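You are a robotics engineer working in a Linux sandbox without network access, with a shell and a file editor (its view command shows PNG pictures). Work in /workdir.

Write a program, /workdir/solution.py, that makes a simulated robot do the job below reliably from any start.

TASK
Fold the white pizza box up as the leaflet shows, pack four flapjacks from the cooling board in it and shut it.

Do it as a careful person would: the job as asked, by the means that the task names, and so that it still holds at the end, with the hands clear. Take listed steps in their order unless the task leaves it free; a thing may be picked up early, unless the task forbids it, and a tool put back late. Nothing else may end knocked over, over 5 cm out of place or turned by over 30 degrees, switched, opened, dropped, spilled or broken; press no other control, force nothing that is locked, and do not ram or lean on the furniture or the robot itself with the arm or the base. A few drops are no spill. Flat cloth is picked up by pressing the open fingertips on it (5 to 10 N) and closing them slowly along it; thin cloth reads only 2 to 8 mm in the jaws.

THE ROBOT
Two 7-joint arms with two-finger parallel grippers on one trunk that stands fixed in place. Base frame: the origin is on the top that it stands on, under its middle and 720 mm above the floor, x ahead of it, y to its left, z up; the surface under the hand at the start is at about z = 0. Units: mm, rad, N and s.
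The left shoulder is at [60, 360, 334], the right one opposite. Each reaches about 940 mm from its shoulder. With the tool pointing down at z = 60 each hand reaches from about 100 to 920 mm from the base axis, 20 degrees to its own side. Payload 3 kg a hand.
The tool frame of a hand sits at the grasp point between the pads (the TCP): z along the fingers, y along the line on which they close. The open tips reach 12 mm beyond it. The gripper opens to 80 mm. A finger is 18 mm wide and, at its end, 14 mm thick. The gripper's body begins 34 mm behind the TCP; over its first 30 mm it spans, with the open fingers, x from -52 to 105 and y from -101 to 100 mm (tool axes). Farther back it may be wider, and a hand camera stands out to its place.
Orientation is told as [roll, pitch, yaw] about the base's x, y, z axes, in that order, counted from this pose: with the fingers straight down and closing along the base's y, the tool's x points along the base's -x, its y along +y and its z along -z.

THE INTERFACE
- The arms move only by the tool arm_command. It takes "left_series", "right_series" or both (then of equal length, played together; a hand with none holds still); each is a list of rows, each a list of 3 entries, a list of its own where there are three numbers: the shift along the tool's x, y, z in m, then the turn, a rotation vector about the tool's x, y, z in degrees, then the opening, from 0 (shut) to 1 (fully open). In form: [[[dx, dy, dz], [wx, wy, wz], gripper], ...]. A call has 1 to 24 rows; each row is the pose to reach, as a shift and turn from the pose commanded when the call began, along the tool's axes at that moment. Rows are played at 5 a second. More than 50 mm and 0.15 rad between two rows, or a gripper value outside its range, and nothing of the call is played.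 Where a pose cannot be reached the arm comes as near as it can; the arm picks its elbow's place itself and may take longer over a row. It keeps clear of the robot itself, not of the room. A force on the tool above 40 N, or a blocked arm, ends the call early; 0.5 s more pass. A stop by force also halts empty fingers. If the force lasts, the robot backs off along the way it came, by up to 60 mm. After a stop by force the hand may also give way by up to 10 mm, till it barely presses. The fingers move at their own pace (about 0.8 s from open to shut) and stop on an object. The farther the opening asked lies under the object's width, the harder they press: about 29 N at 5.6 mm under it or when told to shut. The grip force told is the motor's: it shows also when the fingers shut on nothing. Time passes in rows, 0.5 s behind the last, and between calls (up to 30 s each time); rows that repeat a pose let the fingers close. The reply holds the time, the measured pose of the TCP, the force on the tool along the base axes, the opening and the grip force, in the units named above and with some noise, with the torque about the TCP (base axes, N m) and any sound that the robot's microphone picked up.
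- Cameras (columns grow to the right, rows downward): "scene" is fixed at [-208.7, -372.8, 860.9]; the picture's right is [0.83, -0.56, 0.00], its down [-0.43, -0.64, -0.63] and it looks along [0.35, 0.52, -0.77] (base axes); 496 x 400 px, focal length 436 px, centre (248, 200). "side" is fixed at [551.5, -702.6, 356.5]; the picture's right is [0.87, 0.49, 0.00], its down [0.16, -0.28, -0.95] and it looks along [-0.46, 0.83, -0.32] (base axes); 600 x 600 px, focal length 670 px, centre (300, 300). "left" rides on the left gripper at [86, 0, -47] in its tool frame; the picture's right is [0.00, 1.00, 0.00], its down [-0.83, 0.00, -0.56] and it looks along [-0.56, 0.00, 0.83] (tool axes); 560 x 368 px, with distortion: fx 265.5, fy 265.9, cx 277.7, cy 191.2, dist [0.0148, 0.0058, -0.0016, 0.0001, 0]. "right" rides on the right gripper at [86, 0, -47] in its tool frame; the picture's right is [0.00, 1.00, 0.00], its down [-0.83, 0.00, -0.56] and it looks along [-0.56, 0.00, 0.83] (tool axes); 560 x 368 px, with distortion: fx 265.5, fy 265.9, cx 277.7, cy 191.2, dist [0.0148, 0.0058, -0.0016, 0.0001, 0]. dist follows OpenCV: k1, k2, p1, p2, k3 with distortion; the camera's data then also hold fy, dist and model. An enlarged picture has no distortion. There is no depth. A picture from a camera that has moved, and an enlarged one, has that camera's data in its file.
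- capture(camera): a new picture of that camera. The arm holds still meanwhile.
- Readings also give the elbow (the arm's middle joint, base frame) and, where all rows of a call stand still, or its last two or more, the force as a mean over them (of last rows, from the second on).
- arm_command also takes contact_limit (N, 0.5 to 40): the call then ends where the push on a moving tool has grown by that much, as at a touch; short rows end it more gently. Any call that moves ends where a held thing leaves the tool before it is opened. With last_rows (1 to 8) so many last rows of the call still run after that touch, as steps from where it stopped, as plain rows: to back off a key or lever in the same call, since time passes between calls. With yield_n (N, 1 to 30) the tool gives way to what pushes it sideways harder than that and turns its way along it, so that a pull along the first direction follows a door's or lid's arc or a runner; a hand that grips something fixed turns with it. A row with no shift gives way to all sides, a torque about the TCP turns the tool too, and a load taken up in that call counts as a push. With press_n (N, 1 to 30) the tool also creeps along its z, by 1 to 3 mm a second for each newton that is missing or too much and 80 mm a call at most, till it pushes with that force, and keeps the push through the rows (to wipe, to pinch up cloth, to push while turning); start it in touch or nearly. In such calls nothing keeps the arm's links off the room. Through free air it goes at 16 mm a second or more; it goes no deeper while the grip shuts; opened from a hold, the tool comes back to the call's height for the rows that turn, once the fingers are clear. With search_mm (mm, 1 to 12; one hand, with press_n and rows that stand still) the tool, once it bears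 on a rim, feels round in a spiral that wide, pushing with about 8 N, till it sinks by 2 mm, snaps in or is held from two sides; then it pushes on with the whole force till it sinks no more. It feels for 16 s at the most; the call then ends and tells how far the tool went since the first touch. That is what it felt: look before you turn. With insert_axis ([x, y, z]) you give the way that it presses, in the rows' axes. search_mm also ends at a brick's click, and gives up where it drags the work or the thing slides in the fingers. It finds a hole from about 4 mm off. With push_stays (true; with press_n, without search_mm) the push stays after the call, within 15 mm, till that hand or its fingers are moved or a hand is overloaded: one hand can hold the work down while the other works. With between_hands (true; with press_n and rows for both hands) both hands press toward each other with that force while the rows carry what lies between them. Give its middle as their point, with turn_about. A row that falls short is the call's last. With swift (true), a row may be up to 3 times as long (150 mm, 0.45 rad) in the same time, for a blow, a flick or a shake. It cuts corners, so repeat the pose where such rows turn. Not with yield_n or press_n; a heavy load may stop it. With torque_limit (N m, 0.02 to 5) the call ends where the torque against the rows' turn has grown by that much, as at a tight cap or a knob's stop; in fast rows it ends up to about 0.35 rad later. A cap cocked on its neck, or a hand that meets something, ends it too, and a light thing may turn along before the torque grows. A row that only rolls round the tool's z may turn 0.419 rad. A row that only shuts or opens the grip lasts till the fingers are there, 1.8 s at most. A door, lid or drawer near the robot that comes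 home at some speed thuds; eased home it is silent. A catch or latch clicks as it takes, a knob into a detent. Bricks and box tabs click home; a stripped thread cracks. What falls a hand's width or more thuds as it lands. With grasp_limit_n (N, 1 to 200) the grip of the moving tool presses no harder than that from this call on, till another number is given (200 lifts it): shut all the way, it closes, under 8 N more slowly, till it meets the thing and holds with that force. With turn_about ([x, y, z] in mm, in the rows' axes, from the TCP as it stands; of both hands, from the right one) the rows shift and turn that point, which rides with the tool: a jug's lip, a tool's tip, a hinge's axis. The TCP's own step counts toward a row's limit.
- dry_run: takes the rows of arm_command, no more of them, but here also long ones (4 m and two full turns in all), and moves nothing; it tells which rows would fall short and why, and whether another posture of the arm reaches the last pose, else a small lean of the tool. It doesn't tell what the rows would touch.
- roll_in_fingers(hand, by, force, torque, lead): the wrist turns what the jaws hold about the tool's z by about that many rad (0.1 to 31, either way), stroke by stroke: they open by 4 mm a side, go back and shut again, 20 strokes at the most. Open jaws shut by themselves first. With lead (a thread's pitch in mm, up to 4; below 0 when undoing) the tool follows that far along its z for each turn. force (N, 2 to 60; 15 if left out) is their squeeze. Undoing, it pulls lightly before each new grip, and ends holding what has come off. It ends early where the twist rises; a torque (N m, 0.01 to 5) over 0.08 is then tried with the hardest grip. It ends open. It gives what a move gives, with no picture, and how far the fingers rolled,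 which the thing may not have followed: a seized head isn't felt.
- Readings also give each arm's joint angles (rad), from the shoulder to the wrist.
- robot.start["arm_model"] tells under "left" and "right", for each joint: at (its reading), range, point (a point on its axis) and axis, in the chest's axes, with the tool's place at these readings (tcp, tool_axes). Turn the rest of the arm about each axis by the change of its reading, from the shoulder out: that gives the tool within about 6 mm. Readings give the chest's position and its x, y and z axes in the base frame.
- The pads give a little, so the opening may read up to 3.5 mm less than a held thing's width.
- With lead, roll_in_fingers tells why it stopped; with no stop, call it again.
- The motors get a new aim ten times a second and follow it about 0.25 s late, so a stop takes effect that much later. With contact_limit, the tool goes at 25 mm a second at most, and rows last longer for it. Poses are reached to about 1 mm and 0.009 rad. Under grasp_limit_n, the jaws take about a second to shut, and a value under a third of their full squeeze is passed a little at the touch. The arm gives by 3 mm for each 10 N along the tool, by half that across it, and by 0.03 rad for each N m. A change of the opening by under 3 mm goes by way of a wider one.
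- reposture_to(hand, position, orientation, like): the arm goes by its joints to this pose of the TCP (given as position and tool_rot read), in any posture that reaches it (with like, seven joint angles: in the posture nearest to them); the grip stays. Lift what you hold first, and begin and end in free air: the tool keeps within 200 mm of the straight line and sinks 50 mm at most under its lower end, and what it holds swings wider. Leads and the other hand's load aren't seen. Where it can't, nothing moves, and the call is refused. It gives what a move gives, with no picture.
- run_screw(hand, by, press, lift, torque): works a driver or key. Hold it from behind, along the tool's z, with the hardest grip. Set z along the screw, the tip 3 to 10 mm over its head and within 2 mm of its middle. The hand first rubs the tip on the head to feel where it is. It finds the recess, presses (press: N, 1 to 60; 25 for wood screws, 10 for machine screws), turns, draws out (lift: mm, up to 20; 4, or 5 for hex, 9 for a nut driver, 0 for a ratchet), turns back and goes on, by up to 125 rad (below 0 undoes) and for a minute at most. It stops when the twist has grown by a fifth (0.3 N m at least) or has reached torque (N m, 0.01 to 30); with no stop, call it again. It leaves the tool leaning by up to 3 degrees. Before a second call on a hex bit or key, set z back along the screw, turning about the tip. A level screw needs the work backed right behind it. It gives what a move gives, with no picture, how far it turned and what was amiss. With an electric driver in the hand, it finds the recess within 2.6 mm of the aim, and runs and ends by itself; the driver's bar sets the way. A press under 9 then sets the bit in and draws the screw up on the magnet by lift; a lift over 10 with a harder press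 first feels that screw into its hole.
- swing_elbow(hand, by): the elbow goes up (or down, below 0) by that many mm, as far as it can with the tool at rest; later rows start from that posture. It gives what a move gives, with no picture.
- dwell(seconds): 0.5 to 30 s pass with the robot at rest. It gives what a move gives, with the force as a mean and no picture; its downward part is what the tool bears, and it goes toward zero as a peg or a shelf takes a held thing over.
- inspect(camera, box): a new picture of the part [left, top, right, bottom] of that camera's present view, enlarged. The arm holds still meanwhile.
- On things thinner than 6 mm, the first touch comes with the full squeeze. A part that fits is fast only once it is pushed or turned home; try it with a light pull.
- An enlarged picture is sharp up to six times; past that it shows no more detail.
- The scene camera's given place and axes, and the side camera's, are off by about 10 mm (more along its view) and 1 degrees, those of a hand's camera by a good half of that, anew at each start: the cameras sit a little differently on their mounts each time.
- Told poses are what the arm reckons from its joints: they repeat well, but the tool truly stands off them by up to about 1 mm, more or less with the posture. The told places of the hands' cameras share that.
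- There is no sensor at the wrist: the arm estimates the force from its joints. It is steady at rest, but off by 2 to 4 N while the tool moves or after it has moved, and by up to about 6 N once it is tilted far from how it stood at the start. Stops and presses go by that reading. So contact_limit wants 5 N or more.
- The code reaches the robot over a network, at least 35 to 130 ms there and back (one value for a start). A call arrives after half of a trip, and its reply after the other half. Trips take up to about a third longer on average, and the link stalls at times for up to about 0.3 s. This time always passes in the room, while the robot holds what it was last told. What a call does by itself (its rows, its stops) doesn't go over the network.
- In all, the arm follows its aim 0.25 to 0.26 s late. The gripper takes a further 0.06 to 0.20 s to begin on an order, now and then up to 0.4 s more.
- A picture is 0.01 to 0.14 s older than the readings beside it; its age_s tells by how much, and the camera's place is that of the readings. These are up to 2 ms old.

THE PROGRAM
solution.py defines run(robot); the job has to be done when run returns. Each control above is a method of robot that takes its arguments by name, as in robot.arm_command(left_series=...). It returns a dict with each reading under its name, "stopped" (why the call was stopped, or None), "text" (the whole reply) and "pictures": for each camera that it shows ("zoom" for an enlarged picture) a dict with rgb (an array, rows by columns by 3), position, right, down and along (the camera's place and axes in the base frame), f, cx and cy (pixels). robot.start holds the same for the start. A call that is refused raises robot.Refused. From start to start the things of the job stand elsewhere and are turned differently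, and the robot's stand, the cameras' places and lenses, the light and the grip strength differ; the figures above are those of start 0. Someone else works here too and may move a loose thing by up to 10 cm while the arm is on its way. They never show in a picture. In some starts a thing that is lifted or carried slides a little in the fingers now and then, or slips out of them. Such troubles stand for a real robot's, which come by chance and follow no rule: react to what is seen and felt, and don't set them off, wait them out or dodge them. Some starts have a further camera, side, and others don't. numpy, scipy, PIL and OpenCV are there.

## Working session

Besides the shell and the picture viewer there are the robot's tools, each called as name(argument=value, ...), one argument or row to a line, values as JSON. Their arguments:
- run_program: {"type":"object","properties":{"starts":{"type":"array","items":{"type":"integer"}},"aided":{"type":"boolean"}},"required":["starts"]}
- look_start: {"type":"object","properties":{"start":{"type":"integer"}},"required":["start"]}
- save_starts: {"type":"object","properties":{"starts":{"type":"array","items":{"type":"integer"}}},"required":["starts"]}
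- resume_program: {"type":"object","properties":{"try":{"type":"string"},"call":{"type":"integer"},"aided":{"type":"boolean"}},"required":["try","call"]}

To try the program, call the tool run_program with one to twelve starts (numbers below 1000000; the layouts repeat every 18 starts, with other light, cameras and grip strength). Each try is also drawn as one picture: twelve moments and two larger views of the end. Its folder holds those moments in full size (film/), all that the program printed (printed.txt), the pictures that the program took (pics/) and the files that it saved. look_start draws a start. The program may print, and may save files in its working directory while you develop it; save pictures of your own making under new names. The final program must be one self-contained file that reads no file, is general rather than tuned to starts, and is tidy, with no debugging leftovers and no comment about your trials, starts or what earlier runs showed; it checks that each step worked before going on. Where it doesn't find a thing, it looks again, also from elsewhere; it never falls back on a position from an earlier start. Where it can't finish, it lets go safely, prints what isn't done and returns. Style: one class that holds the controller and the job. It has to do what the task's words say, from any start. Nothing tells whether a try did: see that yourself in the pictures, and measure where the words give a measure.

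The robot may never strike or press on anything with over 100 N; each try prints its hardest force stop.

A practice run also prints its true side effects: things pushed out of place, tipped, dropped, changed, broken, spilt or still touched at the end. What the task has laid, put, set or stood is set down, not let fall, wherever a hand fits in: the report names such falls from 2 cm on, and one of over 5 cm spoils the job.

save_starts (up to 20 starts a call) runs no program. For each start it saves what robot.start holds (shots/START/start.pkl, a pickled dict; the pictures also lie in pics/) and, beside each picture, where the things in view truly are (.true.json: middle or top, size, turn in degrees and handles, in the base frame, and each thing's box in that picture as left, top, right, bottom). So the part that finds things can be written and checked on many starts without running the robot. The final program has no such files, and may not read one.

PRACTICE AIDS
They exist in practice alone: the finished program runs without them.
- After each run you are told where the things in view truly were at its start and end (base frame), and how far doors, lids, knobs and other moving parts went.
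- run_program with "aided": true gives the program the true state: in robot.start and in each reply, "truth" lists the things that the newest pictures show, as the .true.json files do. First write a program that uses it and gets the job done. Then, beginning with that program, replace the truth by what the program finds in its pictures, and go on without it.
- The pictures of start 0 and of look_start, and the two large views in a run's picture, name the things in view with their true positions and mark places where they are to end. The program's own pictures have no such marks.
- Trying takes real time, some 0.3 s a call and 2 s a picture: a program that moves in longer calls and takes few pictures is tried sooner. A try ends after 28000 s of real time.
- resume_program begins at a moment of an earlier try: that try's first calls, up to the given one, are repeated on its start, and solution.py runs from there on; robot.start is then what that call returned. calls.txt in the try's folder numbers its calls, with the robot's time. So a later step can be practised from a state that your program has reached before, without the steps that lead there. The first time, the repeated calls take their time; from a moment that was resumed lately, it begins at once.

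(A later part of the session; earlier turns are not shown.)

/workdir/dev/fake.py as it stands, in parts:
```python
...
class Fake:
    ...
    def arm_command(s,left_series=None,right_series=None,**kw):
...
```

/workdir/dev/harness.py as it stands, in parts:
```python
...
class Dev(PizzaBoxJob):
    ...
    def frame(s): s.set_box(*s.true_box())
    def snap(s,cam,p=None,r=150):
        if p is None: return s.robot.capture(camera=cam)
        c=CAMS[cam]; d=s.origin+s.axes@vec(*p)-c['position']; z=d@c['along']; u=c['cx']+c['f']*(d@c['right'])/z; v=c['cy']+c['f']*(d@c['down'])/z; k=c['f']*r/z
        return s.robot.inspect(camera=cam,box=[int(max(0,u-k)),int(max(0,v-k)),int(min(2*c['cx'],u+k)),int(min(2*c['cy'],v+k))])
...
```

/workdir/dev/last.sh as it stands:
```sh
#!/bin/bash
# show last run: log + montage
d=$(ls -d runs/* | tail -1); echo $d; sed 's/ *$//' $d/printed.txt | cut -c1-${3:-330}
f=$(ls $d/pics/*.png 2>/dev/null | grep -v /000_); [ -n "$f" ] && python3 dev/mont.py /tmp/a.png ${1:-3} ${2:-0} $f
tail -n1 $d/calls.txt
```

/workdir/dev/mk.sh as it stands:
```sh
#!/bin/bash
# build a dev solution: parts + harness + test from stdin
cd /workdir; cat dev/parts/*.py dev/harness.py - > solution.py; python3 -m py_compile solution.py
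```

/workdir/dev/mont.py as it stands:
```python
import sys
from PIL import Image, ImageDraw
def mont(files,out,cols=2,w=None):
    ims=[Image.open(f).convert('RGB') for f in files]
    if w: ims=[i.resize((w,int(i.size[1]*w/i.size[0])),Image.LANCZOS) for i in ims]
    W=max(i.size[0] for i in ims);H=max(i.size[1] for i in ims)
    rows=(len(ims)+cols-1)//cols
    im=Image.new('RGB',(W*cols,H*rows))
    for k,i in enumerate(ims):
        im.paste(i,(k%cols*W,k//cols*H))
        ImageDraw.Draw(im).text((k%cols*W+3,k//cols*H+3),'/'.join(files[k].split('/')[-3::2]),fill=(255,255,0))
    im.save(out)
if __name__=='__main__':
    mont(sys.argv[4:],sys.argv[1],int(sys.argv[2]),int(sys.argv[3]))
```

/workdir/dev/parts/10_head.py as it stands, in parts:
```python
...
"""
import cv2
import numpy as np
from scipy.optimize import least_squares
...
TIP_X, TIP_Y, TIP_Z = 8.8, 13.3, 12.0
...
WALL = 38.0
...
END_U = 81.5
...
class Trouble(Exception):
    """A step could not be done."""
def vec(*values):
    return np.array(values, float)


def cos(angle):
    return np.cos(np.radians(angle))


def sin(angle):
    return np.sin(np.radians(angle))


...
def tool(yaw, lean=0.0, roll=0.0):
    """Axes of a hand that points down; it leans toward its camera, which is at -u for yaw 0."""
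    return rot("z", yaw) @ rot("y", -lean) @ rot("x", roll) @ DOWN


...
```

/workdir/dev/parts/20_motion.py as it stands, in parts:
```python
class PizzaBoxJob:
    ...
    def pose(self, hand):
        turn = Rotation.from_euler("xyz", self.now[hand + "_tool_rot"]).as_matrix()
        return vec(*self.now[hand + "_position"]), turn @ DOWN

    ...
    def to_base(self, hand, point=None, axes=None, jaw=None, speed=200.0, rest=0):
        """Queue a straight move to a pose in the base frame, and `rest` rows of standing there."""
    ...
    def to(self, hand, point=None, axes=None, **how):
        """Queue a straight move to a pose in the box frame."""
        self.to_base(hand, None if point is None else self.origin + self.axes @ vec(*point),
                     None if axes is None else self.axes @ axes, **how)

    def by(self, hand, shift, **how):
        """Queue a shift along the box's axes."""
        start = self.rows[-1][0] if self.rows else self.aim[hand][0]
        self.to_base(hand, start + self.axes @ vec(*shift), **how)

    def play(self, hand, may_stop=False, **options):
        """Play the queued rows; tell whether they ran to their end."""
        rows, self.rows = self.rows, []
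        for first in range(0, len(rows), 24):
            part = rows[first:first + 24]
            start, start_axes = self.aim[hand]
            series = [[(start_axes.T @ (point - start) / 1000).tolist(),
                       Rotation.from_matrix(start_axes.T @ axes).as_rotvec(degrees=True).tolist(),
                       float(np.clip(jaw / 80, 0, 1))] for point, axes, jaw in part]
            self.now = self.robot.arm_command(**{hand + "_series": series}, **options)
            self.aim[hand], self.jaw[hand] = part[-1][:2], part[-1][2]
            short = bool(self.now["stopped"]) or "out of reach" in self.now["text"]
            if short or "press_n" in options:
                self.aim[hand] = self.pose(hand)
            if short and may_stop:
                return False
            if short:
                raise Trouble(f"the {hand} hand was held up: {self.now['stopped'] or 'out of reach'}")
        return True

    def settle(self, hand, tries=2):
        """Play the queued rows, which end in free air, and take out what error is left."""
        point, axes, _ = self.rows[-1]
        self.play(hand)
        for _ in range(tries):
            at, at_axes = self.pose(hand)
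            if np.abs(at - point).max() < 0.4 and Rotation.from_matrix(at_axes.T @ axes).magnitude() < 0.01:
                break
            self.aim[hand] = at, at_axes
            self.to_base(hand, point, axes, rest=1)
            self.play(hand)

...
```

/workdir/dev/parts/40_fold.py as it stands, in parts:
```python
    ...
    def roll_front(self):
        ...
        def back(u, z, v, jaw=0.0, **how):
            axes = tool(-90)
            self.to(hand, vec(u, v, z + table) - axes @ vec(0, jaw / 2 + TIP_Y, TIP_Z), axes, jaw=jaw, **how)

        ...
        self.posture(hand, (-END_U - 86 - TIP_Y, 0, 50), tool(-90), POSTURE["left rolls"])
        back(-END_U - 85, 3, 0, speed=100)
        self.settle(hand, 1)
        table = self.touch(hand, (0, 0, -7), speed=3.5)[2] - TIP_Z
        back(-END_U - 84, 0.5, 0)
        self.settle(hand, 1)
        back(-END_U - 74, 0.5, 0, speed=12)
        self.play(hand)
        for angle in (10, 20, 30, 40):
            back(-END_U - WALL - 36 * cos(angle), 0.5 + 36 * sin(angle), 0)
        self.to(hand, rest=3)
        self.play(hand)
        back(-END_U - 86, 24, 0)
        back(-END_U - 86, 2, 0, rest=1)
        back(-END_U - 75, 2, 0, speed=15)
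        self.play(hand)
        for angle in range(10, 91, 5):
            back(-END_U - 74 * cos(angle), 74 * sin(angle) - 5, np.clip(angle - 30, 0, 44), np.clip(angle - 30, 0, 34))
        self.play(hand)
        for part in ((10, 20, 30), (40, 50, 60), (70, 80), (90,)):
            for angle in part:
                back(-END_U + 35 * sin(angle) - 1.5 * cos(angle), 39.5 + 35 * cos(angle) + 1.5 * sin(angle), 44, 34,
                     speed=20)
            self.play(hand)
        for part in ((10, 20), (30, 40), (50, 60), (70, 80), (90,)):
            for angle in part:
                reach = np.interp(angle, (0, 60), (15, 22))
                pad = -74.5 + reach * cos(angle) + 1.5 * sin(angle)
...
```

View /tmp/a.png

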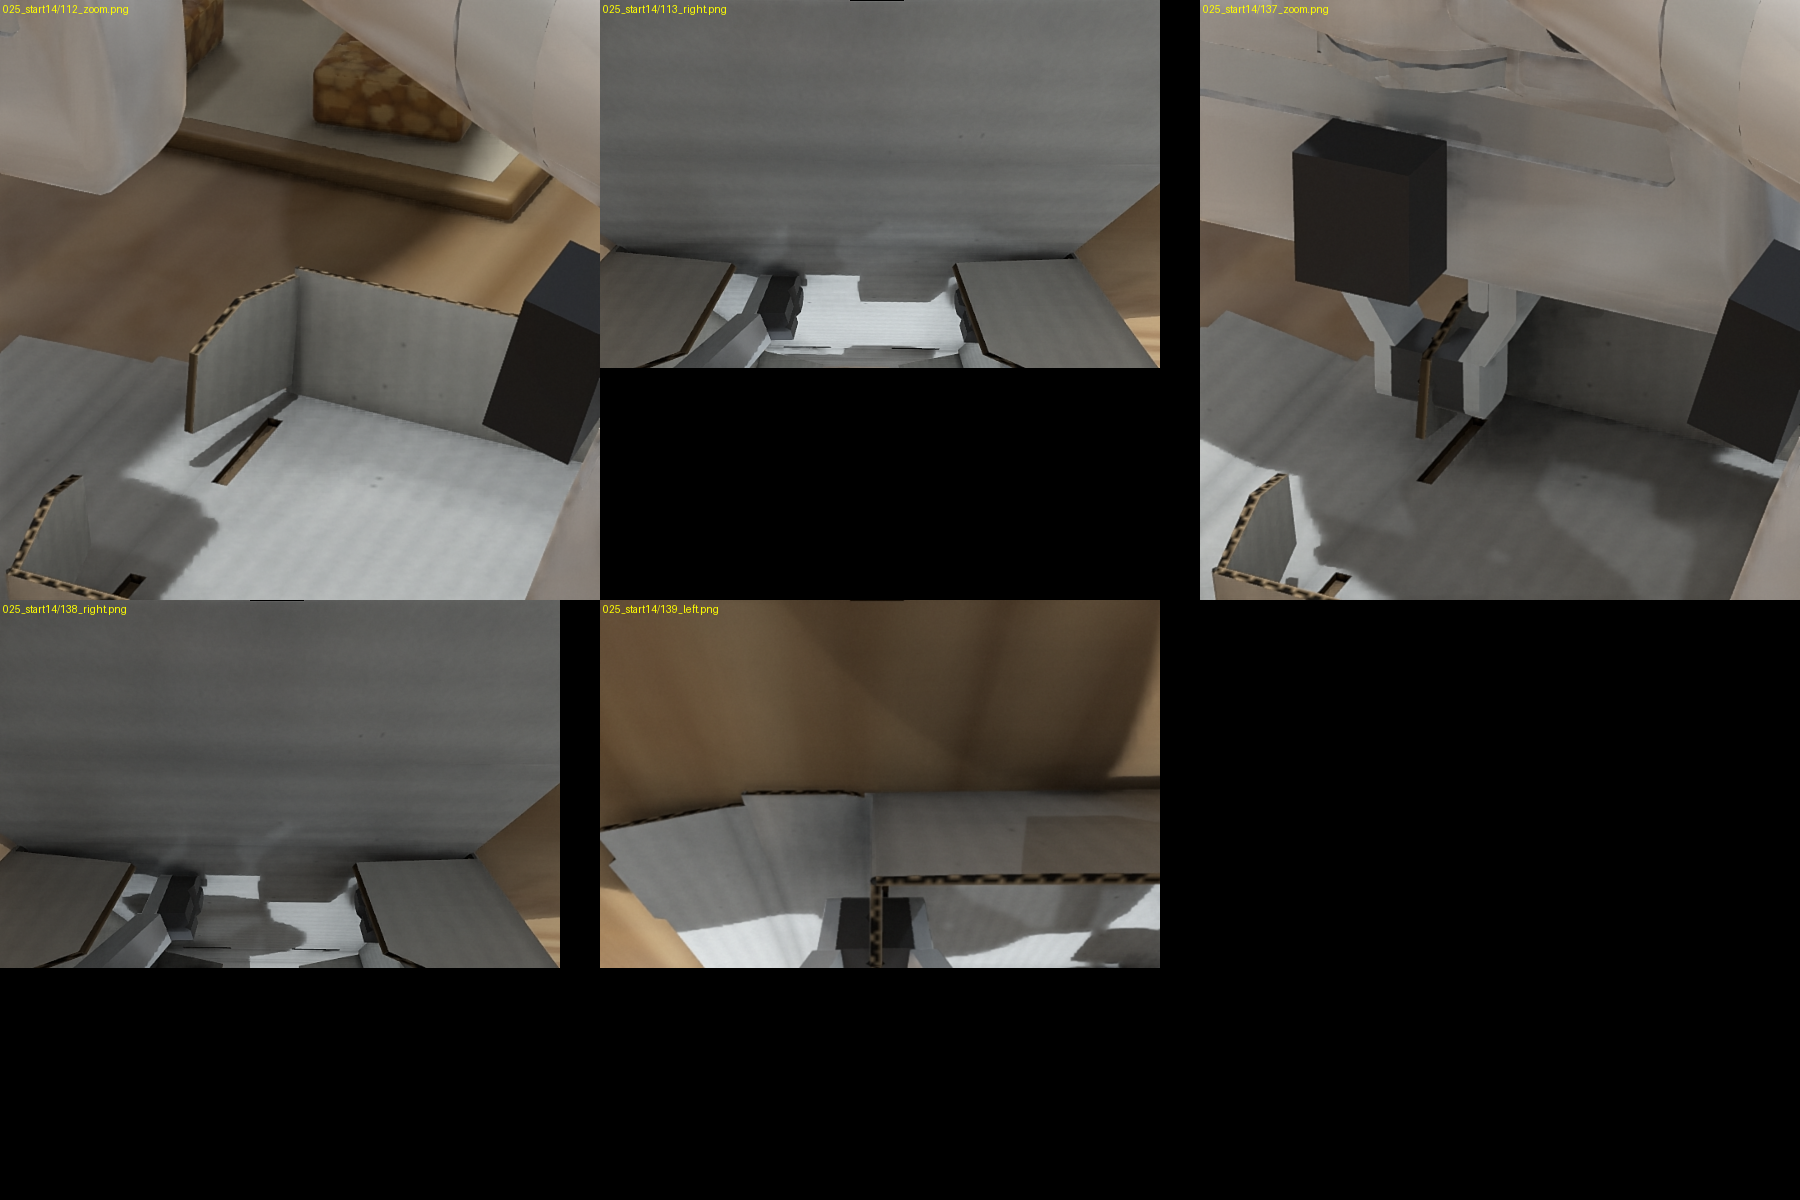

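```bash
cd /workdir/dev && python3 - <<'E'
s=open('parts/40_fold.py').read()
s=s.replace('''        back(-END_U - 86, 2, 0, rest=1)
        back(-END_U - 75, 2, 0, speed=15)
        self.play(hand)
        for angle in range(10, 91, 5):
''','''        back(-END_U - 85, 1, 0, rest=2)
        back(-END_U - 72, 1, 0, speed=15, rest=1)
        self.play(hand)
        for angle in (3, 6, 10, 15, 20, 25):
            back(-END_U - 72 * cos(angle), 1 + 72 * sin(angle) - angle / 5, 0)
            self.play(hand)
        for angle in range(30, 91, 5):
''')
open('parts/40_fold.py','w').write(s)
E
./mk.sh <<'E'
def test(j):
    j.frame()
    try: j.roll_front()
    finally: j.snap('side',(-80,0,30),90); j.snap('left')
E

```

```text
(no output)
```

resume_program(
  try="025_start14",
  call=85,
  aided=true,
)

```text
start 14: the program ran to its end; ended at 232 s after 27 calls; force stops 0; side effects: bake box is still touched; bake box left front ear is still touched; picture: runs/026_start14/film.png
truly, at the start (base frame, mm): white pizza box middle [148.0, -130.0, 2.0], turned -84.0 degrees; flapjack middle [98.0, 226.0, 19.0], turned -84.0 degrees; white pizza box inside top [150.0, -129.0, 3.0], turned -84.0 degrees; flapjack middle [202.0, 134.0, 19.0], turned -83.0 degrees; flapjack middle [98.0, 134.0, 19.0], turned -87.0 degrees; flapjack middle [202.0, 226.0, 19.0], turned -91.0 degrees; leaflet middle [466.0, 284.0, 133.0], turned -88.0 degrees; white pizza box lid flap middle [434.0, -99.0, 2.0], turned to 0.0 degrees (shut 90.0, open 0.0); white pizza box left lid wing middle [337.0, -22.0, 2.0], turned to 0.0 degrees (shut 90.0, open 0.0); white pizza box lid middle [343.0, -108.0, 2.0], turned to 0.0 degrees (shut 90.0, open 0.0)
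truly, at the end (base frame, mm): white pizza box middle [323.0, -118.0, 1.0], turned -89.0 degrees; flapjack middle [98.0, 226.0, 19.0], turned -84.0 degrees; white pizza box inside top [325.0, -118.0, 3.0], turned -89.0 degrees; flapjack middle [202.0, 134.0, 19.0], turned -83.0 degrees; flapjack middle [98.0, 134.0, 19.0], turned -87.0 degrees; flapjack middle [202.0, 226.0, 19.0], turned -91.0 degrees; white pizza box left front ear middle [244.0, -63.0, 24.0], turned to 89.3 degrees (shut 90.0, open 0.0); white pizza box back wall middle [424.0, -116.0, 2.0], turned to 0.4 degrees (shut 90.0, open 0.0); white pizza box right back ear middle [407.0, -174.0, 23.0], turned to 78.8 degrees (shut 90.0, open 0.0); white pizza box front wall middle [223.0, -120.0, 2.0], turned to -0.0 degrees (shut 90.0, open 0.0); white pizza box wall top middle [200.0, -121.0, 2.0], turned to 6.6 degrees (shut 90.0, open 0.0); white pizza box left back ear middle [404.0, -58.0, 24.0], turned to 81.1 degrees (shut 90.0, open 0.0); white pizza box inner wall middle [179.0, -121.0, 6.0], turned to 4.9 degrees (shut 90.0, open 0.0); white pizza box left side middle [322.0, -38.0, 20.0], turned to 80.5 degrees (shut 90.0, open 0.0); white pizza box right side middle [325.0, -197.0, 20.0], turned to 81.2 degrees (shut 90.0, open 0.0); white pizza box right front ear middle [242.0, -176.0, 24.0], turned to 79.6 degrees (shut 90.0, open 0.0)
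truly, parts that move: white pizza box lid flap turns from 90 (shut) to 0 (open) degrees: 0 at the start, 0 to 0 on the way, 0 at the end; white pizza box left lid wing turns from 90 (shut) to 0 (open) degrees: 0 at the start, 0 to 0 on the way, 0 at the end; white pizza box lid turns from 90 (shut) to 0 (open) degrees: 0 at the start, -0.1 to 0 on the way, -0 at the end; white pizza box back wall turns from 90 (shut) to 0 (open) degrees: 0.2 at the start, 0 to 0.4 on the way, 0.4 at the end; white pizza box right back ear turns from 90 (shut) to 0 (open) degrees: 78.8 at the start, 78.8 to 78.8 on the way, 78.8 at the end; white pizza box inner wall turns from 90 (shut) to 0 (open) degrees: -0 at the start, -0 to 13.8 on the way, 4.9 at the end; white pizza box left back ear turns from 90 (shut) to 0 (open) degrees: 81.2 at the start, 81.1 to 81.2 on the way, 81.1 at the end; white pizza box wall top turns from 90 (shut) to 0 (open) degrees: 0.3 at the start, 0 to 14.6 on the way, 6.6 at the end
```

```bash
cd /workdir && dev/last.sh 2
```

```text
runs/026_start14
1 roll_front  t198 L[-181.1    0.    72.1] F[2 1 0] w0.0 BOX(322,-119,1 y1 t0) lbe=81 lfe=80 ls=81 rbe=79 rfe=80 rs=81
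2 roll_front repo t199 L[-180.3    0.4   50.5] F[0 0 3] w0.0
3 roll_front  t200 L[-179.7    0.2   14.7] F[1 1 2] w0.0
4 roll_front  t202 L[-179.8    0.3   11.9] F[2 1 2] w0.0  TOUCH7
5 roll_front  t203 L[-178.7   -0.    12.1] F[1 1 2] w0.0
6 roll_front  t204 L[-173.7    0.5   12.1] F[-14   5   3] w0.0
7 roll_front  t207 L[-165.4    0.1   36.5] F[-14   3   3] w0.0 BOX(324,-118,1 y1 t0) fw=6 iw=12 wt=13
8 roll_front  t209 L[-172.5    0.4   12.8] F[-15   1   3] w0.0 fw=-0 iw=-0 wt=0
9 roll_front  t210 L[-172.2    0.3   15.4] F[-14   2   2] w0.0 fw=1
10 roll_front  t211 L[-171.3    0.3   19.2] F[-10   2   0] w0.0 fw=3 iw=2 wt=2
11 roll_front  t212 L[-170.7    0.2   22.9] F[-12   4   1] w0.0 fw=4 iw=3 wt=4
12 roll_front  t212 L[-169.2    0.3   29.1] F[-12   3   3] w0.0 fw=5 iw=7 wt=8
13 roll_front  t213 L[-167.5    0.2   34.7] F[-11   1   4] w0.0 fw=6 iw=10 wt=11
14 roll_front  t214 L[-164.6   -0.    39.4] F[-11   4   4] w0.0 iw=14 wt=15
15 roll_front  t217 L[-111.7   44.3   81.3] F[0 0 0] w33.5 fw=-0 iw=5 wt=7
16 roll_front  t219 L[-94.9  43.9  83. ] F[-1  0  2] w33.5
17 roll_front  t221 L[-82.2  44.3  70. ] F[0 1 1] w33.5
18 roll_front  t222 L[-77.4  43.9  59.2] F[1 0 1] w33.5
19 roll_front  t223 L[-76.5  43.8  53.2] F[1 1 1] w33.5
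20 roll_front  t225 L[-72.7  43.9  47.5] F[-1  1  1] w30.6
21 roll_front  t226 L[-70.6  43.9  39.8] F[0 1 2] w25.6 lfe=82
22 roll_front  t228 L[-73.1  44.3  33.7] F[0 0 2] w21.6
23 roll_front  t229 L[-76.2  44.   30. ] F[0 1 1] w14.4
24 roll_front  t230 L[-77.7  44.1  30. ] F[0 2 0] w10.4
25 roll_front  t232 L[-76.8  44.   29.3] F[4 0 1] w2.9 lfe=89
26 snap insp t0
27 snap capt t0

112 231.8 s capture
```

```bash
cd /workdir/dev && python3 - <<'E'
s=open('parts/40_fold.py').read()
a=s.index('''        for angle in (10, 20, 30, 40):
            back(''')
b=s.index('        for part in ((10, 20, 30), (40')
s=s[:a]+'''        for angle in range(6, 66, 6):
            back(-END_U - WALL - 35 * cos(angle), 0.5 + 36 * sin(angle), 0)
        self.to(hand, rest=3)
        self.play(hand)
        back(-END_U - 66, 42, 0, speed=40)
        back(-END_U - 86, 34, 0, speed=60)
        back(-END_U - 86, 6, 0, rest=1)
        back(-END_U - 72, 6, 0, speed=25)
        self.play(hand)
        for angle in range(15, 91, 5):
            back(-END_U - 73 * cos(angle), 75 * sin(angle) - 9, np.clip((angle - 60) * 1.5, 0, 44), np.clip((angle - 60) * 1.2, 0, 34))
        self.play(hand)
'''+s[b:]
open('parts/40_fold.py','w').write(s)
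E
./mk.sh <<'E'
def test(j):
    j.frame()
    try: j.roll_front()
    finally: j.snap('side',(-80,0,30),90); j.snap('left')
E

```

```text
(no output)
```

resume_program(
  try="025_start14",
  call=85,
  aided=true,
)

```text
start 14: the program ran to its end; ended at 229 s after 21 calls; force stops 0; side effects: bake box is still touched; bake box front is still touched; bake box inner is still touched; picture: runs/027_start14/film.png
truly, at the start (base frame, mm): white pizza box middle [148.0, -130.0, 2.0], turned -84.0 degrees; flapjack middle [98.0, 226.0, 19.0], turned -84.0 degrees; white pizza box inside top [150.0, -129.0, 3.0], turned -84.0 degrees; flapjack middle [202.0, 134.0, 19.0], turned -83.0 degrees; flapjack middle [98.0, 134.0, 19.0], turned -87.0 degrees; flapjack middle [202.0, 226.0, 19.0], turned -91.0 degrees; leaflet middle [466.0, 284.0, 133.0], turned -88.0 degrees; white pizza box lid flap middle [434.0, -99.0, 2.0], turned to 0.0 degrees (shut 90.0, open 0.0); white pizza box left lid wing middle [337.0, -22.0, 2.0], turned to 0.0 degrees (shut 90.0, open 0.0); white pizza box lid middle [343.0, -108.0, 2.0], turned to 0.0 degrees (shut 90.0, open 0.0)
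truly, at the end (base frame, mm): white pizza box middle [323.0, -118.0, 1.0], turned -89.0 degrees; flapjack middle [98.0, 226.0, 19.0], turned -84.0 degrees; white pizza box inside top [325.0, -118.0, 3.0], turned -89.0 degrees; flapjack middle [202.0, 134.0, 19.0], turned -83.0 degrees; flapjack middle [98.0, 134.0, 19.0], turned -87.0 degrees; flapjack middle [202.0, 226.0, 19.0], turned -91.0 degrees; white pizza box left front ear middle [244.0, -67.0, 20.0], turned to 89.4 degrees (shut 90.0, open 0.0); white pizza box wall top middle [244.0, -120.0, 39.0], turned to 96.9 degrees (shut 90.0, open 0.0); white pizza box inner wall middle [255.0, -119.0, 22.0], turned to 59.7 degrees (shut 90.0, open 0.0); white pizza box front wall middle [241.0, -120.0, 21.0], turned to 88.2 degrees (shut 90.0, open 0.0); white pizza box back wall middle [424.0, -116.0, 1.0], turned to 0.3 degrees (shut 90.0, open 0.0); white pizza box right back ear middle [407.0, -171.0, 20.0], turned to 78.8 degrees (shut 90.0, open 0.0); white pizza box left back ear middle [404.0, -62.0, 20.0], turned to 81.1 degrees (shut 90.0, open 0.0); white pizza box left side middle [322.0, -42.0, 21.0], turned to 90.7 degrees (shut 90.0, open 0.0); white pizza box right side middle [325.0, -194.0, 21.0], turned to 90.7 degrees (shut 90.0, open 0.0); white pizza box right front ear middle [246.0, -172.0, 20.0], turned to 89.4 degrees (shut 90.0, open 0.0)
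truly, parts that move: white pizza box lid flap turns from 90 (shut) to 0 (open) degrees: 0 at the start, 0 to 0 on the way, 0 at the end; white pizza box left lid wing turns from 90 (shut) to 0 (open) degrees: 0 at the start, 0 to 0 on the way, 0 at the end; white pizza box lid turns from 90 (shut) to 0 (open) degrees: 0 at the start, 0 to 0 on the way, 0 at the end; white pizza box back wall turns from 90 (shut) to 0 (open) degrees: 0.3 at the start, 0.3 to 0.3 on the way, 0.3 at the end; white pizza box right back ear turns from 90 (shut) to 0 (open) degrees: 78.8 at the start, 78.8 to 78.8 on the way, 78.8 at the end; white pizza box left back ear turns from 90 (shut) to 0 (open) degrees: 81.2 at the start, 81.1 to 81.2 on the way, 81.1 at the end; white pizza box inner wall turns from 90 (shut) to 0 (open) degrees: -0 at the start, -0 to 59.7 on the way, 59.7 at the end; white pizza box right side turns from 90 (shut) to 0 (open) degrees: 81.2 at the start, 80.8 to 90.7 on the way, 90.7 at the end
```

```bash
cd /workdir && dev/last.sh 2
```

```text
runs/027_start14
1 roll_front  t198 L[-181.4   -0.3   72.5] F[ 2  1 -1] w0.0 BOX(322,-119,1 y1 t0) lbe=81 lfe=80 ls=81 rbe=79 rfe=80 rs=81
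2 roll_front repo t199 L[-180.8    0.4   49.7] F[0 0 3] w0.0
3 roll_front  t200 L[-179.7    0.1   15.1] F[1 1 2] w0.0
4 roll_front  t202 L[-179.7    0.1   11.9] F[1 1 3] w0.0  TOUCH6
5 roll_front  t203 L[-178.6   -0.3   12.2] F[0 1 2] w0.0
6 roll_front  t204 L[-173.7    0.5   12.1] F[-13   5   4] w0.0
7 roll_front  t208 L[-153.6    0.2   46.4] F[-9  5  8] w0.0 BOX(324,-118,1 y1 t0) iw=16 wt=43
8 roll_front  t210 L[-169.7    0.4   18.5] F[-8  1  4] w0.0 iw=2 wt=19
9 roll_front  t214 L[-112.    43.4   79.1] F[-2 -1  3] w33.1 fw=72 iw=8 lfe=85 rfe=85 wt=34
10 roll_front  t216 L[-95.7  44.1  83.3] F[-1  0  2] w33.1 fw=83 lfe=88 rfe=88 wt=33
11 roll_front  t218 L[-81.9  43.7  72.4] F[1 1 7] w33.5 fw=88 iw=14 lfe=93 rfe=92 wt=47
12 roll_front  t219 L[-77.5  43.8  61.4] F[ 0 -1  7] w33.5 fw=87 iw=15 lfe=95 rfe=95 rs=82 wt=67
13 roll_front  t220 L[-75.9  43.5  55.8] F[1 0 9] w33.8 fw=88 iw=22 lfe=97 ls=83 rfe=97 wt=69
14 roll_front  t222 L[-71.3  43.4  51.7] F[ 0  5 13] w29.9 fw=91 lfe=101 ls=86 rfe=101 rs=86 wt=75
15 roll_front  t223 L[-70.3  43.3  43.3] F[0 2 8] w25.6 iw=21 lfe=94 ls=91 rfe=94 rs=91 wt=98
16 roll_front  t225 L[-70.1  43.5  35.2] F[ 5 -1  7] w22.3 iw=43 lfe=92 rfe=92
17 roll_front  t226 L[-73.   43.6  34.1] F[ 7  2 10] w16.9 fw=89 iw=57 lfe=90 rfe=90
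18 roll_front  t227 L[-74.1  43.4  34.1] F[ 9  3 12] w16.2 iw=59
19 roll_front  t228 L[-74.3  43.3  34.2] F[ 9  3 11] w16.2 wt=97
20 snap insp t0
21 snap capt t0

106 228.7 s capture
```

View /tmp/a.png

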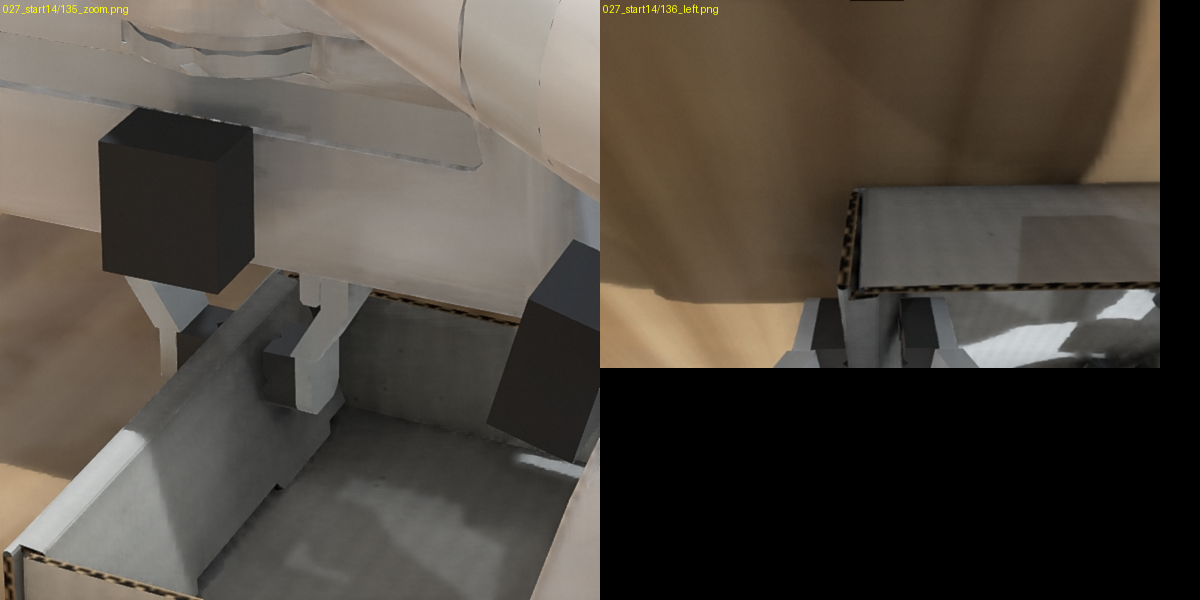

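```bash
cd /workdir/dev && ./mk.sh <<'E'
def test(j):
    j.frame(); j.jaw['left']=0
    for k in range(5):
        j.by('left',(1 if k<3 else 0,0,2),rest=2); j.play('left'); print(j.now['left_grip_force'])
    j.snap('side',(-80,0,30),60); j.snap('left'); j.snap('right')
E

```

```text
(no output)
```

resume_program(
  try="027_start14",
  call=104,
  aided=true,
)

```text
start 14: the program ran to its end; ended at 235 s after 8 calls; force stops 0; side effects: bake box is still touched; bake box front is still touched; bake box inner is still touched; picture: runs/028_start14/film.png
truly, at the start (base frame, mm): white pizza box middle [148.0, -130.0, 2.0], turned -84.0 degrees; flapjack middle [98.0, 226.0, 19.0], turned -84.0 degrees; white pizza box inside top [150.0, -129.0, 3.0], turned -84.0 degrees; flapjack middle [202.0, 134.0, 19.0], turned -83.0 degrees; flapjack middle [98.0, 134.0, 19.0], turned -87.0 degrees; flapjack middle [202.0, 226.0, 19.0], turned -91.0 degrees; leaflet middle [466.0, 284.0, 133.0], turned -88.0 degrees; white pizza box lid flap middle [434.0, -99.0, 2.0], turned to 0.0 degrees (shut 90.0, open 0.0); white pizza box left lid wing middle [337.0, -22.0, 2.0], turned to 0.0 degrees (shut 90.0, open 0.0); white pizza box lid middle [343.0, -108.0, 2.0], turned to 0.0 degrees (shut 90.0, open 0.0)
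truly, at the end (base frame, mm): white pizza box middle [323.0, -118.0, 3.0], turned -89.0 degrees; flapjack middle [98.0, 226.0, 19.0], turned -84.0 degrees; white pizza box inside top [324.0, -118.0, 5.0], turned -89.0 degrees; flapjack middle [202.0, 134.0, 19.0], turned -83.0 degrees; flapjack middle [98.0, 134.0, 19.0], turned -87.0 degrees; flapjack middle [202.0, 226.0, 19.0], turned -91.0 degrees; white pizza box left front ear middle [244.0, -66.0, 24.0], turned to 89.4 degrees (shut 90.0, open 0.0); white pizza box wall top middle [244.0, -119.0, 43.0], turned to 89.7 degrees (shut 90.0, open 0.0); white pizza box inner wall middle [254.0, -119.0, 26.0], turned to 70.5 degrees (shut 90.0, open 0.0); white pizza box front wall middle [241.0, -119.0, 24.0], turned to 88.2 degrees (shut 90.0, open 0.0); white pizza box back wall middle [423.0, -116.0, 1.0], turned to 1.6 degrees (shut 90.0, open 0.0); white pizza box right back ear middle [407.0, -171.0, 20.0], turned to 78.8 degrees (shut 90.0, open 0.0); white pizza box left back ear middle [404.0, -61.0, 20.0], turned to 81.1 degrees (shut 90.0, open 0.0); white pizza box left side middle [322.0, -41.0, 23.0], turned to 90.2 degrees (shut 90.0, open 0.0); white pizza box right side middle [325.0, -194.0, 22.0], turned to 90.3 degrees (shut 90.0, open 0.0); white pizza box right front ear middle [246.0, -172.0, 24.0], turned to 89.4 degrees (shut 90.0, open 0.0)
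truly, parts that move: white pizza box lid flap turns from 90 (shut) to 0 (open) degrees: 0 at the start, 0 to 0 on the way, 0 at the end; white pizza box left lid wing turns from 90 (shut) to 0 (open) degrees: 0 at the start, 0 to 0 on the way, 0 at the end; white pizza box lid turns from 90 (shut) to 0 (open) degrees: 0 at the start, 0 to 0 on the way, 0 at the end; white pizza box back wall turns from 90 (shut) to 0 (open) degrees: 0.3 at the start, 0.3 to 1.6 on the way, 1.6 at the end; white pizza box right back ear turns from 90 (shut) to 0 (open) degrees: 78.8 at the start, 78.8 to 78.8 on the way, 78.8 at the end; white pizza box left back ear turns from 90 (shut) to 0 (open) degrees: 81.2 at the start, 81.1 to 81.2 on the way, 81.1 at the end; white pizza box inner wall turns from 90 (shut) to 0 (open) degrees: -0 at the start, -0 to 70.5 on the way, 70.5 at the end; white pizza box right side turns from 90 (shut) to 0 (open) degrees: 81.2 at the start, 80.8 to 90.7 on the way, 90.3 at the end
```

```bash
cd /workdir && dev/last.sh 3
```

```text
runs/028_start14
1 test  t230 L[-75.3  42.3  34.5] F[7 2 6] w16.2 BOX(323,-118,1 y1 t0) fw=88 iw=60 lbe=81 lfe=89 ls=91 rbe=79 rfe=89 rs=91 wt=97
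24.5
2 test  t231 L[-75.4  42.3  34.5] F[4 0 1] w16.2
25.1
3 test  t232 L[-75.4  42.6  34.9] F[ 3 -3 -2] w16.2
24.4
4 test  t233 L[-75.5  43.   36.5] F[ 4 -2 -3] w15.8 bw=1 iw=64 wt=94
24.5
5 test  t234 L[-75.5  43.   38.5] F[ 4  0 -4] w14.8 BOX(323,-118,3 y1 t1) iw=70 wt=90
25.0
6 snap insp t0
7 snap capt t0
8 snap capt t0

112 234.7 s capture
```

```bash
cd /workdir/dev && python3 - <<'E'
s=open('parts/40_fold.py').read()
a=s.index('        for part in ((10, 20, 30), (40')
s=s[:a]+'''        for angle in range(10, 91, 10):
            reach = np.interp(angle, (60, 90), (36, 44))
            back(-END_U + reach * sin(angle) - 1.5 * cos(angle), 39.5 + reach * cos(angle) + 1.5 * sin(angle), 44,
                 np.interp(angle, (30, 90), (34, 46)), speed=25)
        self.play(hand)
        for part in ((10, 20), (30, 40), (50, 60)):
            for angle in part:
                reach = np.interp(angle, (0, 60), (25, 33))
                pad = -75.5 + reach * cos(angle) + 1.5 * sin(angle)
                back(pad + TIP_Y, 39.3 - reach * sin(angle) + 1.5 * cos(angle), 44,
                     pad - np.interp(angle, (0, 25, 55), (-97, -90, -83.5)), speed=15)
            self.play(hand)
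        back(-62 + TIP_Y, 9, 44, 21, speed=10)
        self.play(hand)
        back(-72 + TIP_Y, 9, 44, 10, speed=8)
        self.play(hand)
        self.to(hand, jaw=0, rest=3)
        self.play(hand)
'''
open('parts/40_fold.py','w').write(s)
E
./mk.sh <<'E'
def test(j):
    j.frame()
    try:
        j.roll_front()
        j.to('left',jaw=30,rest=3); j.play('left')
    finally: j.snap('side',(-80,0,30),90); j.snap('left')
E

```

```text
(no output)
```

resume_program(
  try="025_start14",
  call=85,
  aided=true,
)

```text
start 14: the program ran to its end; ended at 227 s after 17 calls; force stops 0; side effects: bake box is still touched; bake box front is still touched; bake box inner is still touched; picture: runs/029_start14/film.png
truly, at the start (base frame, mm): white pizza box middle [148.0, -130.0, 2.0], turned -84.0 degrees; flapjack middle [98.0, 226.0, 19.0], turned -84.0 degrees; white pizza box inside top [150.0, -129.0, 3.0], turned -84.0 degrees; flapjack middle [202.0, 134.0, 19.0], turned -83.0 degrees; flapjack middle [98.0, 134.0, 19.0], turned -87.0 degrees; flapjack middle [202.0, 226.0, 19.0], turned -91.0 degrees; leaflet middle [466.0, 284.0, 133.0], turned -88.0 degrees; white pizza box lid flap middle [434.0, -99.0, 2.0], turned to 0.0 degrees (shut 90.0, open 0.0); white pizza box left lid wing middle [337.0, -22.0, 2.0], turned to 0.0 degrees (shut 90.0, open 0.0); white pizza box lid middle [343.0, -108.0, 2.0], turned to 0.0 degrees (shut 90.0, open 0.0)
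truly, at the end (base frame, mm): white pizza box middle [324.0, -118.0, 1.0], turned -89.0 degrees; flapjack middle [98.0, 226.0, 19.0], turned -84.0 degrees; white pizza box inside top [325.0, -118.0, 3.0], turned -89.0 degrees; flapjack middle [202.0, 134.0, 19.0], turned -83.0 degrees; flapjack middle [98.0, 134.0, 19.0], turned -87.0 degrees; flapjack middle [202.0, 226.0, 19.0], turned -91.0 degrees; white pizza box left front ear middle [244.0, -64.0, 23.0], turned to 89.2 degrees (shut 90.0, open 0.0); white pizza box inner wall middle [256.0, -119.0, 29.0], turned to 101.8 degrees (shut 90.0, open 0.0); white pizza box wall top middle [243.0, -119.0, 42.0], turned to 43.9 degrees (shut 90.0, open 0.0); white pizza box front wall middle [241.0, -119.0, 21.0], turned to 87.9 degrees (shut 90.0, open 0.0); white pizza box back wall middle [425.0, -116.0, 1.0], turned to 0.4 degrees (shut 90.0, open 0.0); white pizza box right back ear middle [407.0, -174.0, 22.0], turned to 78.8 degrees (shut 90.0, open 0.0); white pizza box left back ear middle [404.0, -60.0, 22.0], turned to 81.1 degrees (shut 90.0, open 0.0); white pizza box left side middle [322.0, -40.0, 21.0], turned to 84.3 degrees (shut 90.0, open 0.0); white pizza box right side middle [325.0, -196.0, 21.0], turned to 84.3 degrees (shut 90.0, open 0.0); white pizza box right front ear middle [246.0, -174.0, 23.0], turned to 89.2 degrees (shut 90.0, open 0.0)
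truly, parts that move: white pizza box lid flap turns from 90 (shut) to 0 (open) degrees: 0 at the start, 0 to 0 on the way, 0 at the end; white pizza box left lid wing turns from 90 (shut) to 0 (open) degrees: 0 at the start, 0 to 0 on the way, 0 at the end; white pizza box lid turns from 90 (shut) to 0 (open) degrees: 0 at the start, 0 to 0 on the way, 0 at the end; white pizza box back wall turns from 90 (shut) to 0 (open) degrees: 0.3 at the start, 0.3 to 0.4 on the way, 0.4 at the end; white pizza box right back ear turns from 90 (shut) to 0 (open) degrees: 78.8 at the start, 78.8 to 78.8 on the way, 78.8 at the end; white pizza box left back ear turns from 90 (shut) to 0 (open) degrees: 81.2 at the start, 81.1 to 81.2 on the way, 81.1 at the end; white pizza box inner wall turns from 90 (shut) to 0 (open) degrees: -0 at the start, -0 to 103 on the way, 101.8 at the end; white pizza box right side turns from 90 (shut) to 0 (open) degrees: 81.2 at the start, 80.6 to 84.3 on the way, 84.3 at the end
```

```bash
cd /workdir && dev/last.sh 2
```

```text
runs/029_start14
1 roll_front  t198 L[-181.4   -0.3   72.5] F[ 2  1 -1] w0.0 BOX(322,-119,1 y1 t0) lbe=81 lfe=80 ls=81 rbe=79 rfe=80 rs=81
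2 roll_front repo t199 L[-180.7   -0.1   50.2] F[0 0 3] w0.0
3 roll_front  t200 L[-179.8   -0.1   14.5] F[1 1 2] w0.0
4 roll_front  t201 L[-180.2   -0.3   15.8] F[0 0 3] w0.0
5 roll_front  t203 L[-180.     0.    12.1] F[1 1 2] w0.0  TOUCH8
6 roll_front  t204 L[-178.7    0.1   11.9] F[0 1 2] w0.0
7 roll_front  t205 L[-178.7    0.4   13.2] F[0 0 1] w0.0
8 roll_front  t207 L[-173.8    0.3   13. ] F[-12   2   2] w0.0
9 roll_front  t210 L[-153.6   -0.    47. ] F[-10   5   9] w0.0 BOX(324,-118,1 y1 t0) iw=30 wt=31
10 roll_front  t212 L[-169.8    0.2   19.4] F[-7  2  4] w0.0 iw=11 wt=12
11 roll_front  t216 L[-112.1   43.    80. ] F[-1 -2  3] w33.1 fw=72 iw=20 lfe=85 rfe=85 wt=23
12 roll_front  t221 L[-75.   43.   56.3] F[-4  2  8] w45.7 fw=93 iw=32 lfe=105 rfe=106 wt=55
13 roll_front  t223 L[-70.2  42.2  49.5] F[-3 -1 14] w47.2 iw=61 lfe=102 rfe=103 wt=43
14 roll_front  t225 L[-68.2  43.6  35.9] F[ 1 -1  6] w36.0 fw=87 iw=86 lfe=89 ls=82 rfe=89 rs=82 wt=46
15 roll_front  t227 L[-69.6  43.   30.1] F[2 1 5] w26.3 fw=88 iw=103 ls=84 rs=84 wt=44 stopped in row 4 (left hand): the held thing left the tool; the commanded pose is now the measured one
16 snap insp t0 fw=87 iw=96
17 snap capt t0 fw=88 iw=102
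Traceback (most recent call last):
  File "solution.py", line 337, in roll_front
    self.play(hand)
    ~~~~~~~~~^^^^^^
  File "solution.py", line 134, in play
    raise Trouble(f"the {hand} hand was held up: {self.now['stopped'] or 'out of reach'}")
<run_path>.Trouble: the left hand was held up: stopped in row 4 (left hand): the held thing left the tool; the commanded pose is now the measured one

102 226.8 s capture
```

```bash
cd /workdir/dev && python3 - <<'E'
s=open('parts/20_motion.py').read()
a=s.index('    def play(');b=s.index('    def settle(')
s=s[:a]+'''    def play(self, hand, may_stop=False, **options):
        """Play the queued rows; tell whether they ran to their end."""
        rows, self.rows = self.rows, []
        while rows:
            part = rows[:24]
            start, start_axes = self.aim[hand]
            series = [[(start_axes.T @ (point - start) / 1000).tolist(),
                       Rotation.from_matrix(start_axes.T @ axes).as_rotvec(degrees=True).tolist(),
                       float(np.clip(jaw / 80, 0, 1))] for point, axes, jaw in part]
            self.now = self.robot.arm_command(**{hand + "_series": series}, **options)
            self.aim[hand], self.jaw[hand] = part[-1][:2], part[-1][2]
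            stop = self.now["stopped"] or ("out of reach" in self.now["text"] and "out of reach")
            if stop or "press_n" in options:
                self.aim[hand] = self.pose(hand)
            if stop and may_stop:
                return False
            parted = re.search(r"row (\\d+) .*held thing left", self.now["text"])
            if parted:
                # Card that parts from one finger while it is being folded is no reason to stop.
                done = int(parted.group(1))
                self.to_base(hand, *part[done - 1])
                rows, self.rows = self.rows + rows[done:], []
            elif stop:
                raise Trouble(f"the {hand} hand was held up: {stop}")
            else:
                rows = rows[24:]
        return True

'''+s[b:]
open('parts/20_motion.py','w').write(s)
s=open('parts/10_head.py').read().replace('import cv2\n','import re\n\nimport cv2\n')
open('parts/10_head.py','w').write(s)
E
./mk.sh <<'E'
def test(j):
    j.frame(); hand='left'
    def back(u, z, v, jaw=0.0, **how):
        axes = tool(-90)
        j.to(hand, vec(u, v, z) - axes @ vec(0, jaw / 2 + TIP_Y, TIP_Z), axes, jaw=jaw, **how)
    try:
        back(-63 + TIP_Y, 10, 44, 21, speed=10); j.play(hand)
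        back(-72 + TIP_Y, 9, 44, 11, speed=8); j.play(hand)
        j.to(hand, jaw=0, rest=3); j.play(hand)
        j.snap('side',(-80,0,30),90)
        j.by(hand,(0,0,-5),speed=8); j.play(hand)
        j.to('left',jaw=30,rest=3); j.play('left')
    finally: j.snap('side',(-80,0,30),90); j.snap('left')
E

```

```text
(no output)
```

resume_program(
  try="029_start14",
  call=100,
  aided=true,
)

```text
start 14: the program ran to its end; ended at 235 s after 8 calls; force stops 0; side effects: bake box is still touched; bake box inner is still touched; picture: runs/030_start14/film.png
truly, at the start (base frame, mm): white pizza box middle [148.0, -130.0, 2.0], turned -84.0 degrees; flapjack middle [98.0, 226.0, 19.0], turned -84.0 degrees; white pizza box inside top [150.0, -129.0, 3.0], turned -84.0 degrees; flapjack middle [202.0, 134.0, 19.0], turned -83.0 degrees; flapjack middle [98.0, 134.0, 19.0], turned -87.0 degrees; flapjack middle [202.0, 226.0, 19.0], turned -91.0 degrees; leaflet middle [466.0, 284.0, 133.0], turned -88.0 degrees; white pizza box lid flap middle [434.0, -99.0, 2.0], turned to 0.0 degrees (shut 90.0, open 0.0); white pizza box left lid wing middle [337.0, -22.0, 2.0], turned to 0.0 degrees (shut 90.0, open 0.0); white pizza box lid middle [343.0, -108.0, 2.0], turned to 0.0 degrees (shut 90.0, open 0.0)
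truly, at the end (base frame, mm): white pizza box middle [324.0, -118.0, 1.0], turned -89.0 degrees; flapjack middle [98.0, 226.0, 19.0], turned -84.0 degrees; white pizza box inside top [325.0, -118.0, 3.0], turned -89.0 degrees; flapjack middle [202.0, 134.0, 19.0], turned -83.0 degrees; flapjack middle [98.0, 134.0, 19.0], turned -87.0 degrees; flapjack middle [202.0, 226.0, 19.0], turned -91.0 degrees; white pizza box left front ear middle [244.0, -65.0, 22.0], turned to 89.4 degrees (shut 90.0, open 0.0); white pizza box front wall middle [242.0, -119.0, 21.0], turned to 88.8 degrees (shut 90.0, open 0.0); white pizza box inner wall middle [253.0, -119.0, 26.0], turned to 110.5 degrees (shut 90.0, open 0.0); white pizza box wall top middle [244.0, -119.0, 42.0], turned to 50.4 degrees (shut 90.0, open 0.0); white pizza box back wall middle [424.0, -116.0, 1.0], turned to 0.4 degrees (shut 90.0, open 0.0); white pizza box right back ear middle [407.0, -173.0, 21.0], turned to 78.8 degrees (shut 90.0, open 0.0); white pizza box left back ear middle [404.0, -60.0, 21.0], turned to 81.1 degrees (shut 90.0, open 0.0); white pizza box left side middle [322.0, -40.0, 21.0], turned to 86.8 degrees (shut 90.0, open 0.0); white pizza box right side middle [325.0, -195.0, 21.0], turned to 86.9 degrees (shut 90.0, open 0.0); white pizza box right front ear middle [246.0, -173.0, 22.0], turned to 89.4 degrees (shut 90.0, open 0.0)
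truly, parts that move: white pizza box lid flap turns from 90 (shut) to 0 (open) degrees: 0 at the start, 0 to 0 on the way, 0 at the end; white pizza box left lid wing turns from 90 (shut) to 0 (open) degrees: 0 at the start, 0 to 0 on the way, 0 at the end; white pizza box lid turns from 90 (shut) to 0 (open) degrees: 0 at the start, 0 to 0 on the way, 0 at the end; white pizza box back wall turns from 90 (shut) to 0 (open) degrees: 0.3 at the start, 0.3 to 0.4 on the way, 0.4 at the end; white pizza box right back ear turns from 90 (shut) to 0 (open) degrees: 78.8 at the start, 78.8 to 78.8 on the way, 78.8 at the end; white pizza box left back ear turns from 90 (shut) to 0 (open) degrees: 81.2 at the start, 81.1 to 81.2 on the way, 81.1 at the end; white pizza box inner wall turns from 90 (shut) to 0 (open) degrees: -0 at the start, -0 to 121.4 on the way, 110.5 at the end; white pizza box right side turns from 90 (shut) to 0 (open) degrees: 81.2 at the start, 80.6 to 86.9 on the way, 86.9 at the end
```

```bash
cd /workdir && dev/last.sh 3
```

```text
runs/030_start14
1 test  t228 L[-72.9  42.8  25.1] F[ 1 -3  8] w21.2 BOX(324,-118,1 y1 t0) fw=89 iw=109 lbe=81 lfe=90 ls=85 rbe=79 rfe=90 rs=85 wt=48
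2 test  t230 L[-77.1  44.1  21.1] F[3 2 2] w11.5 fw=91 iw=121 ls=86 rs=86 wt=53
3 test  t231 L[-78.   44.   20.8] F[ 0 -3  0] w8.6 wt=58
4 snap insp t0
5 test  t232 L[-78.   44.   20.7] F[-3  6 14] w8.6 wt=59
6 test  t235 L[-77.9  44.4  21.4] F[1 0 2] w30.2 fw=89 iw=110 wt=50
7 snap insp t0
8 snap capt t0

108 234.7 s capture
```

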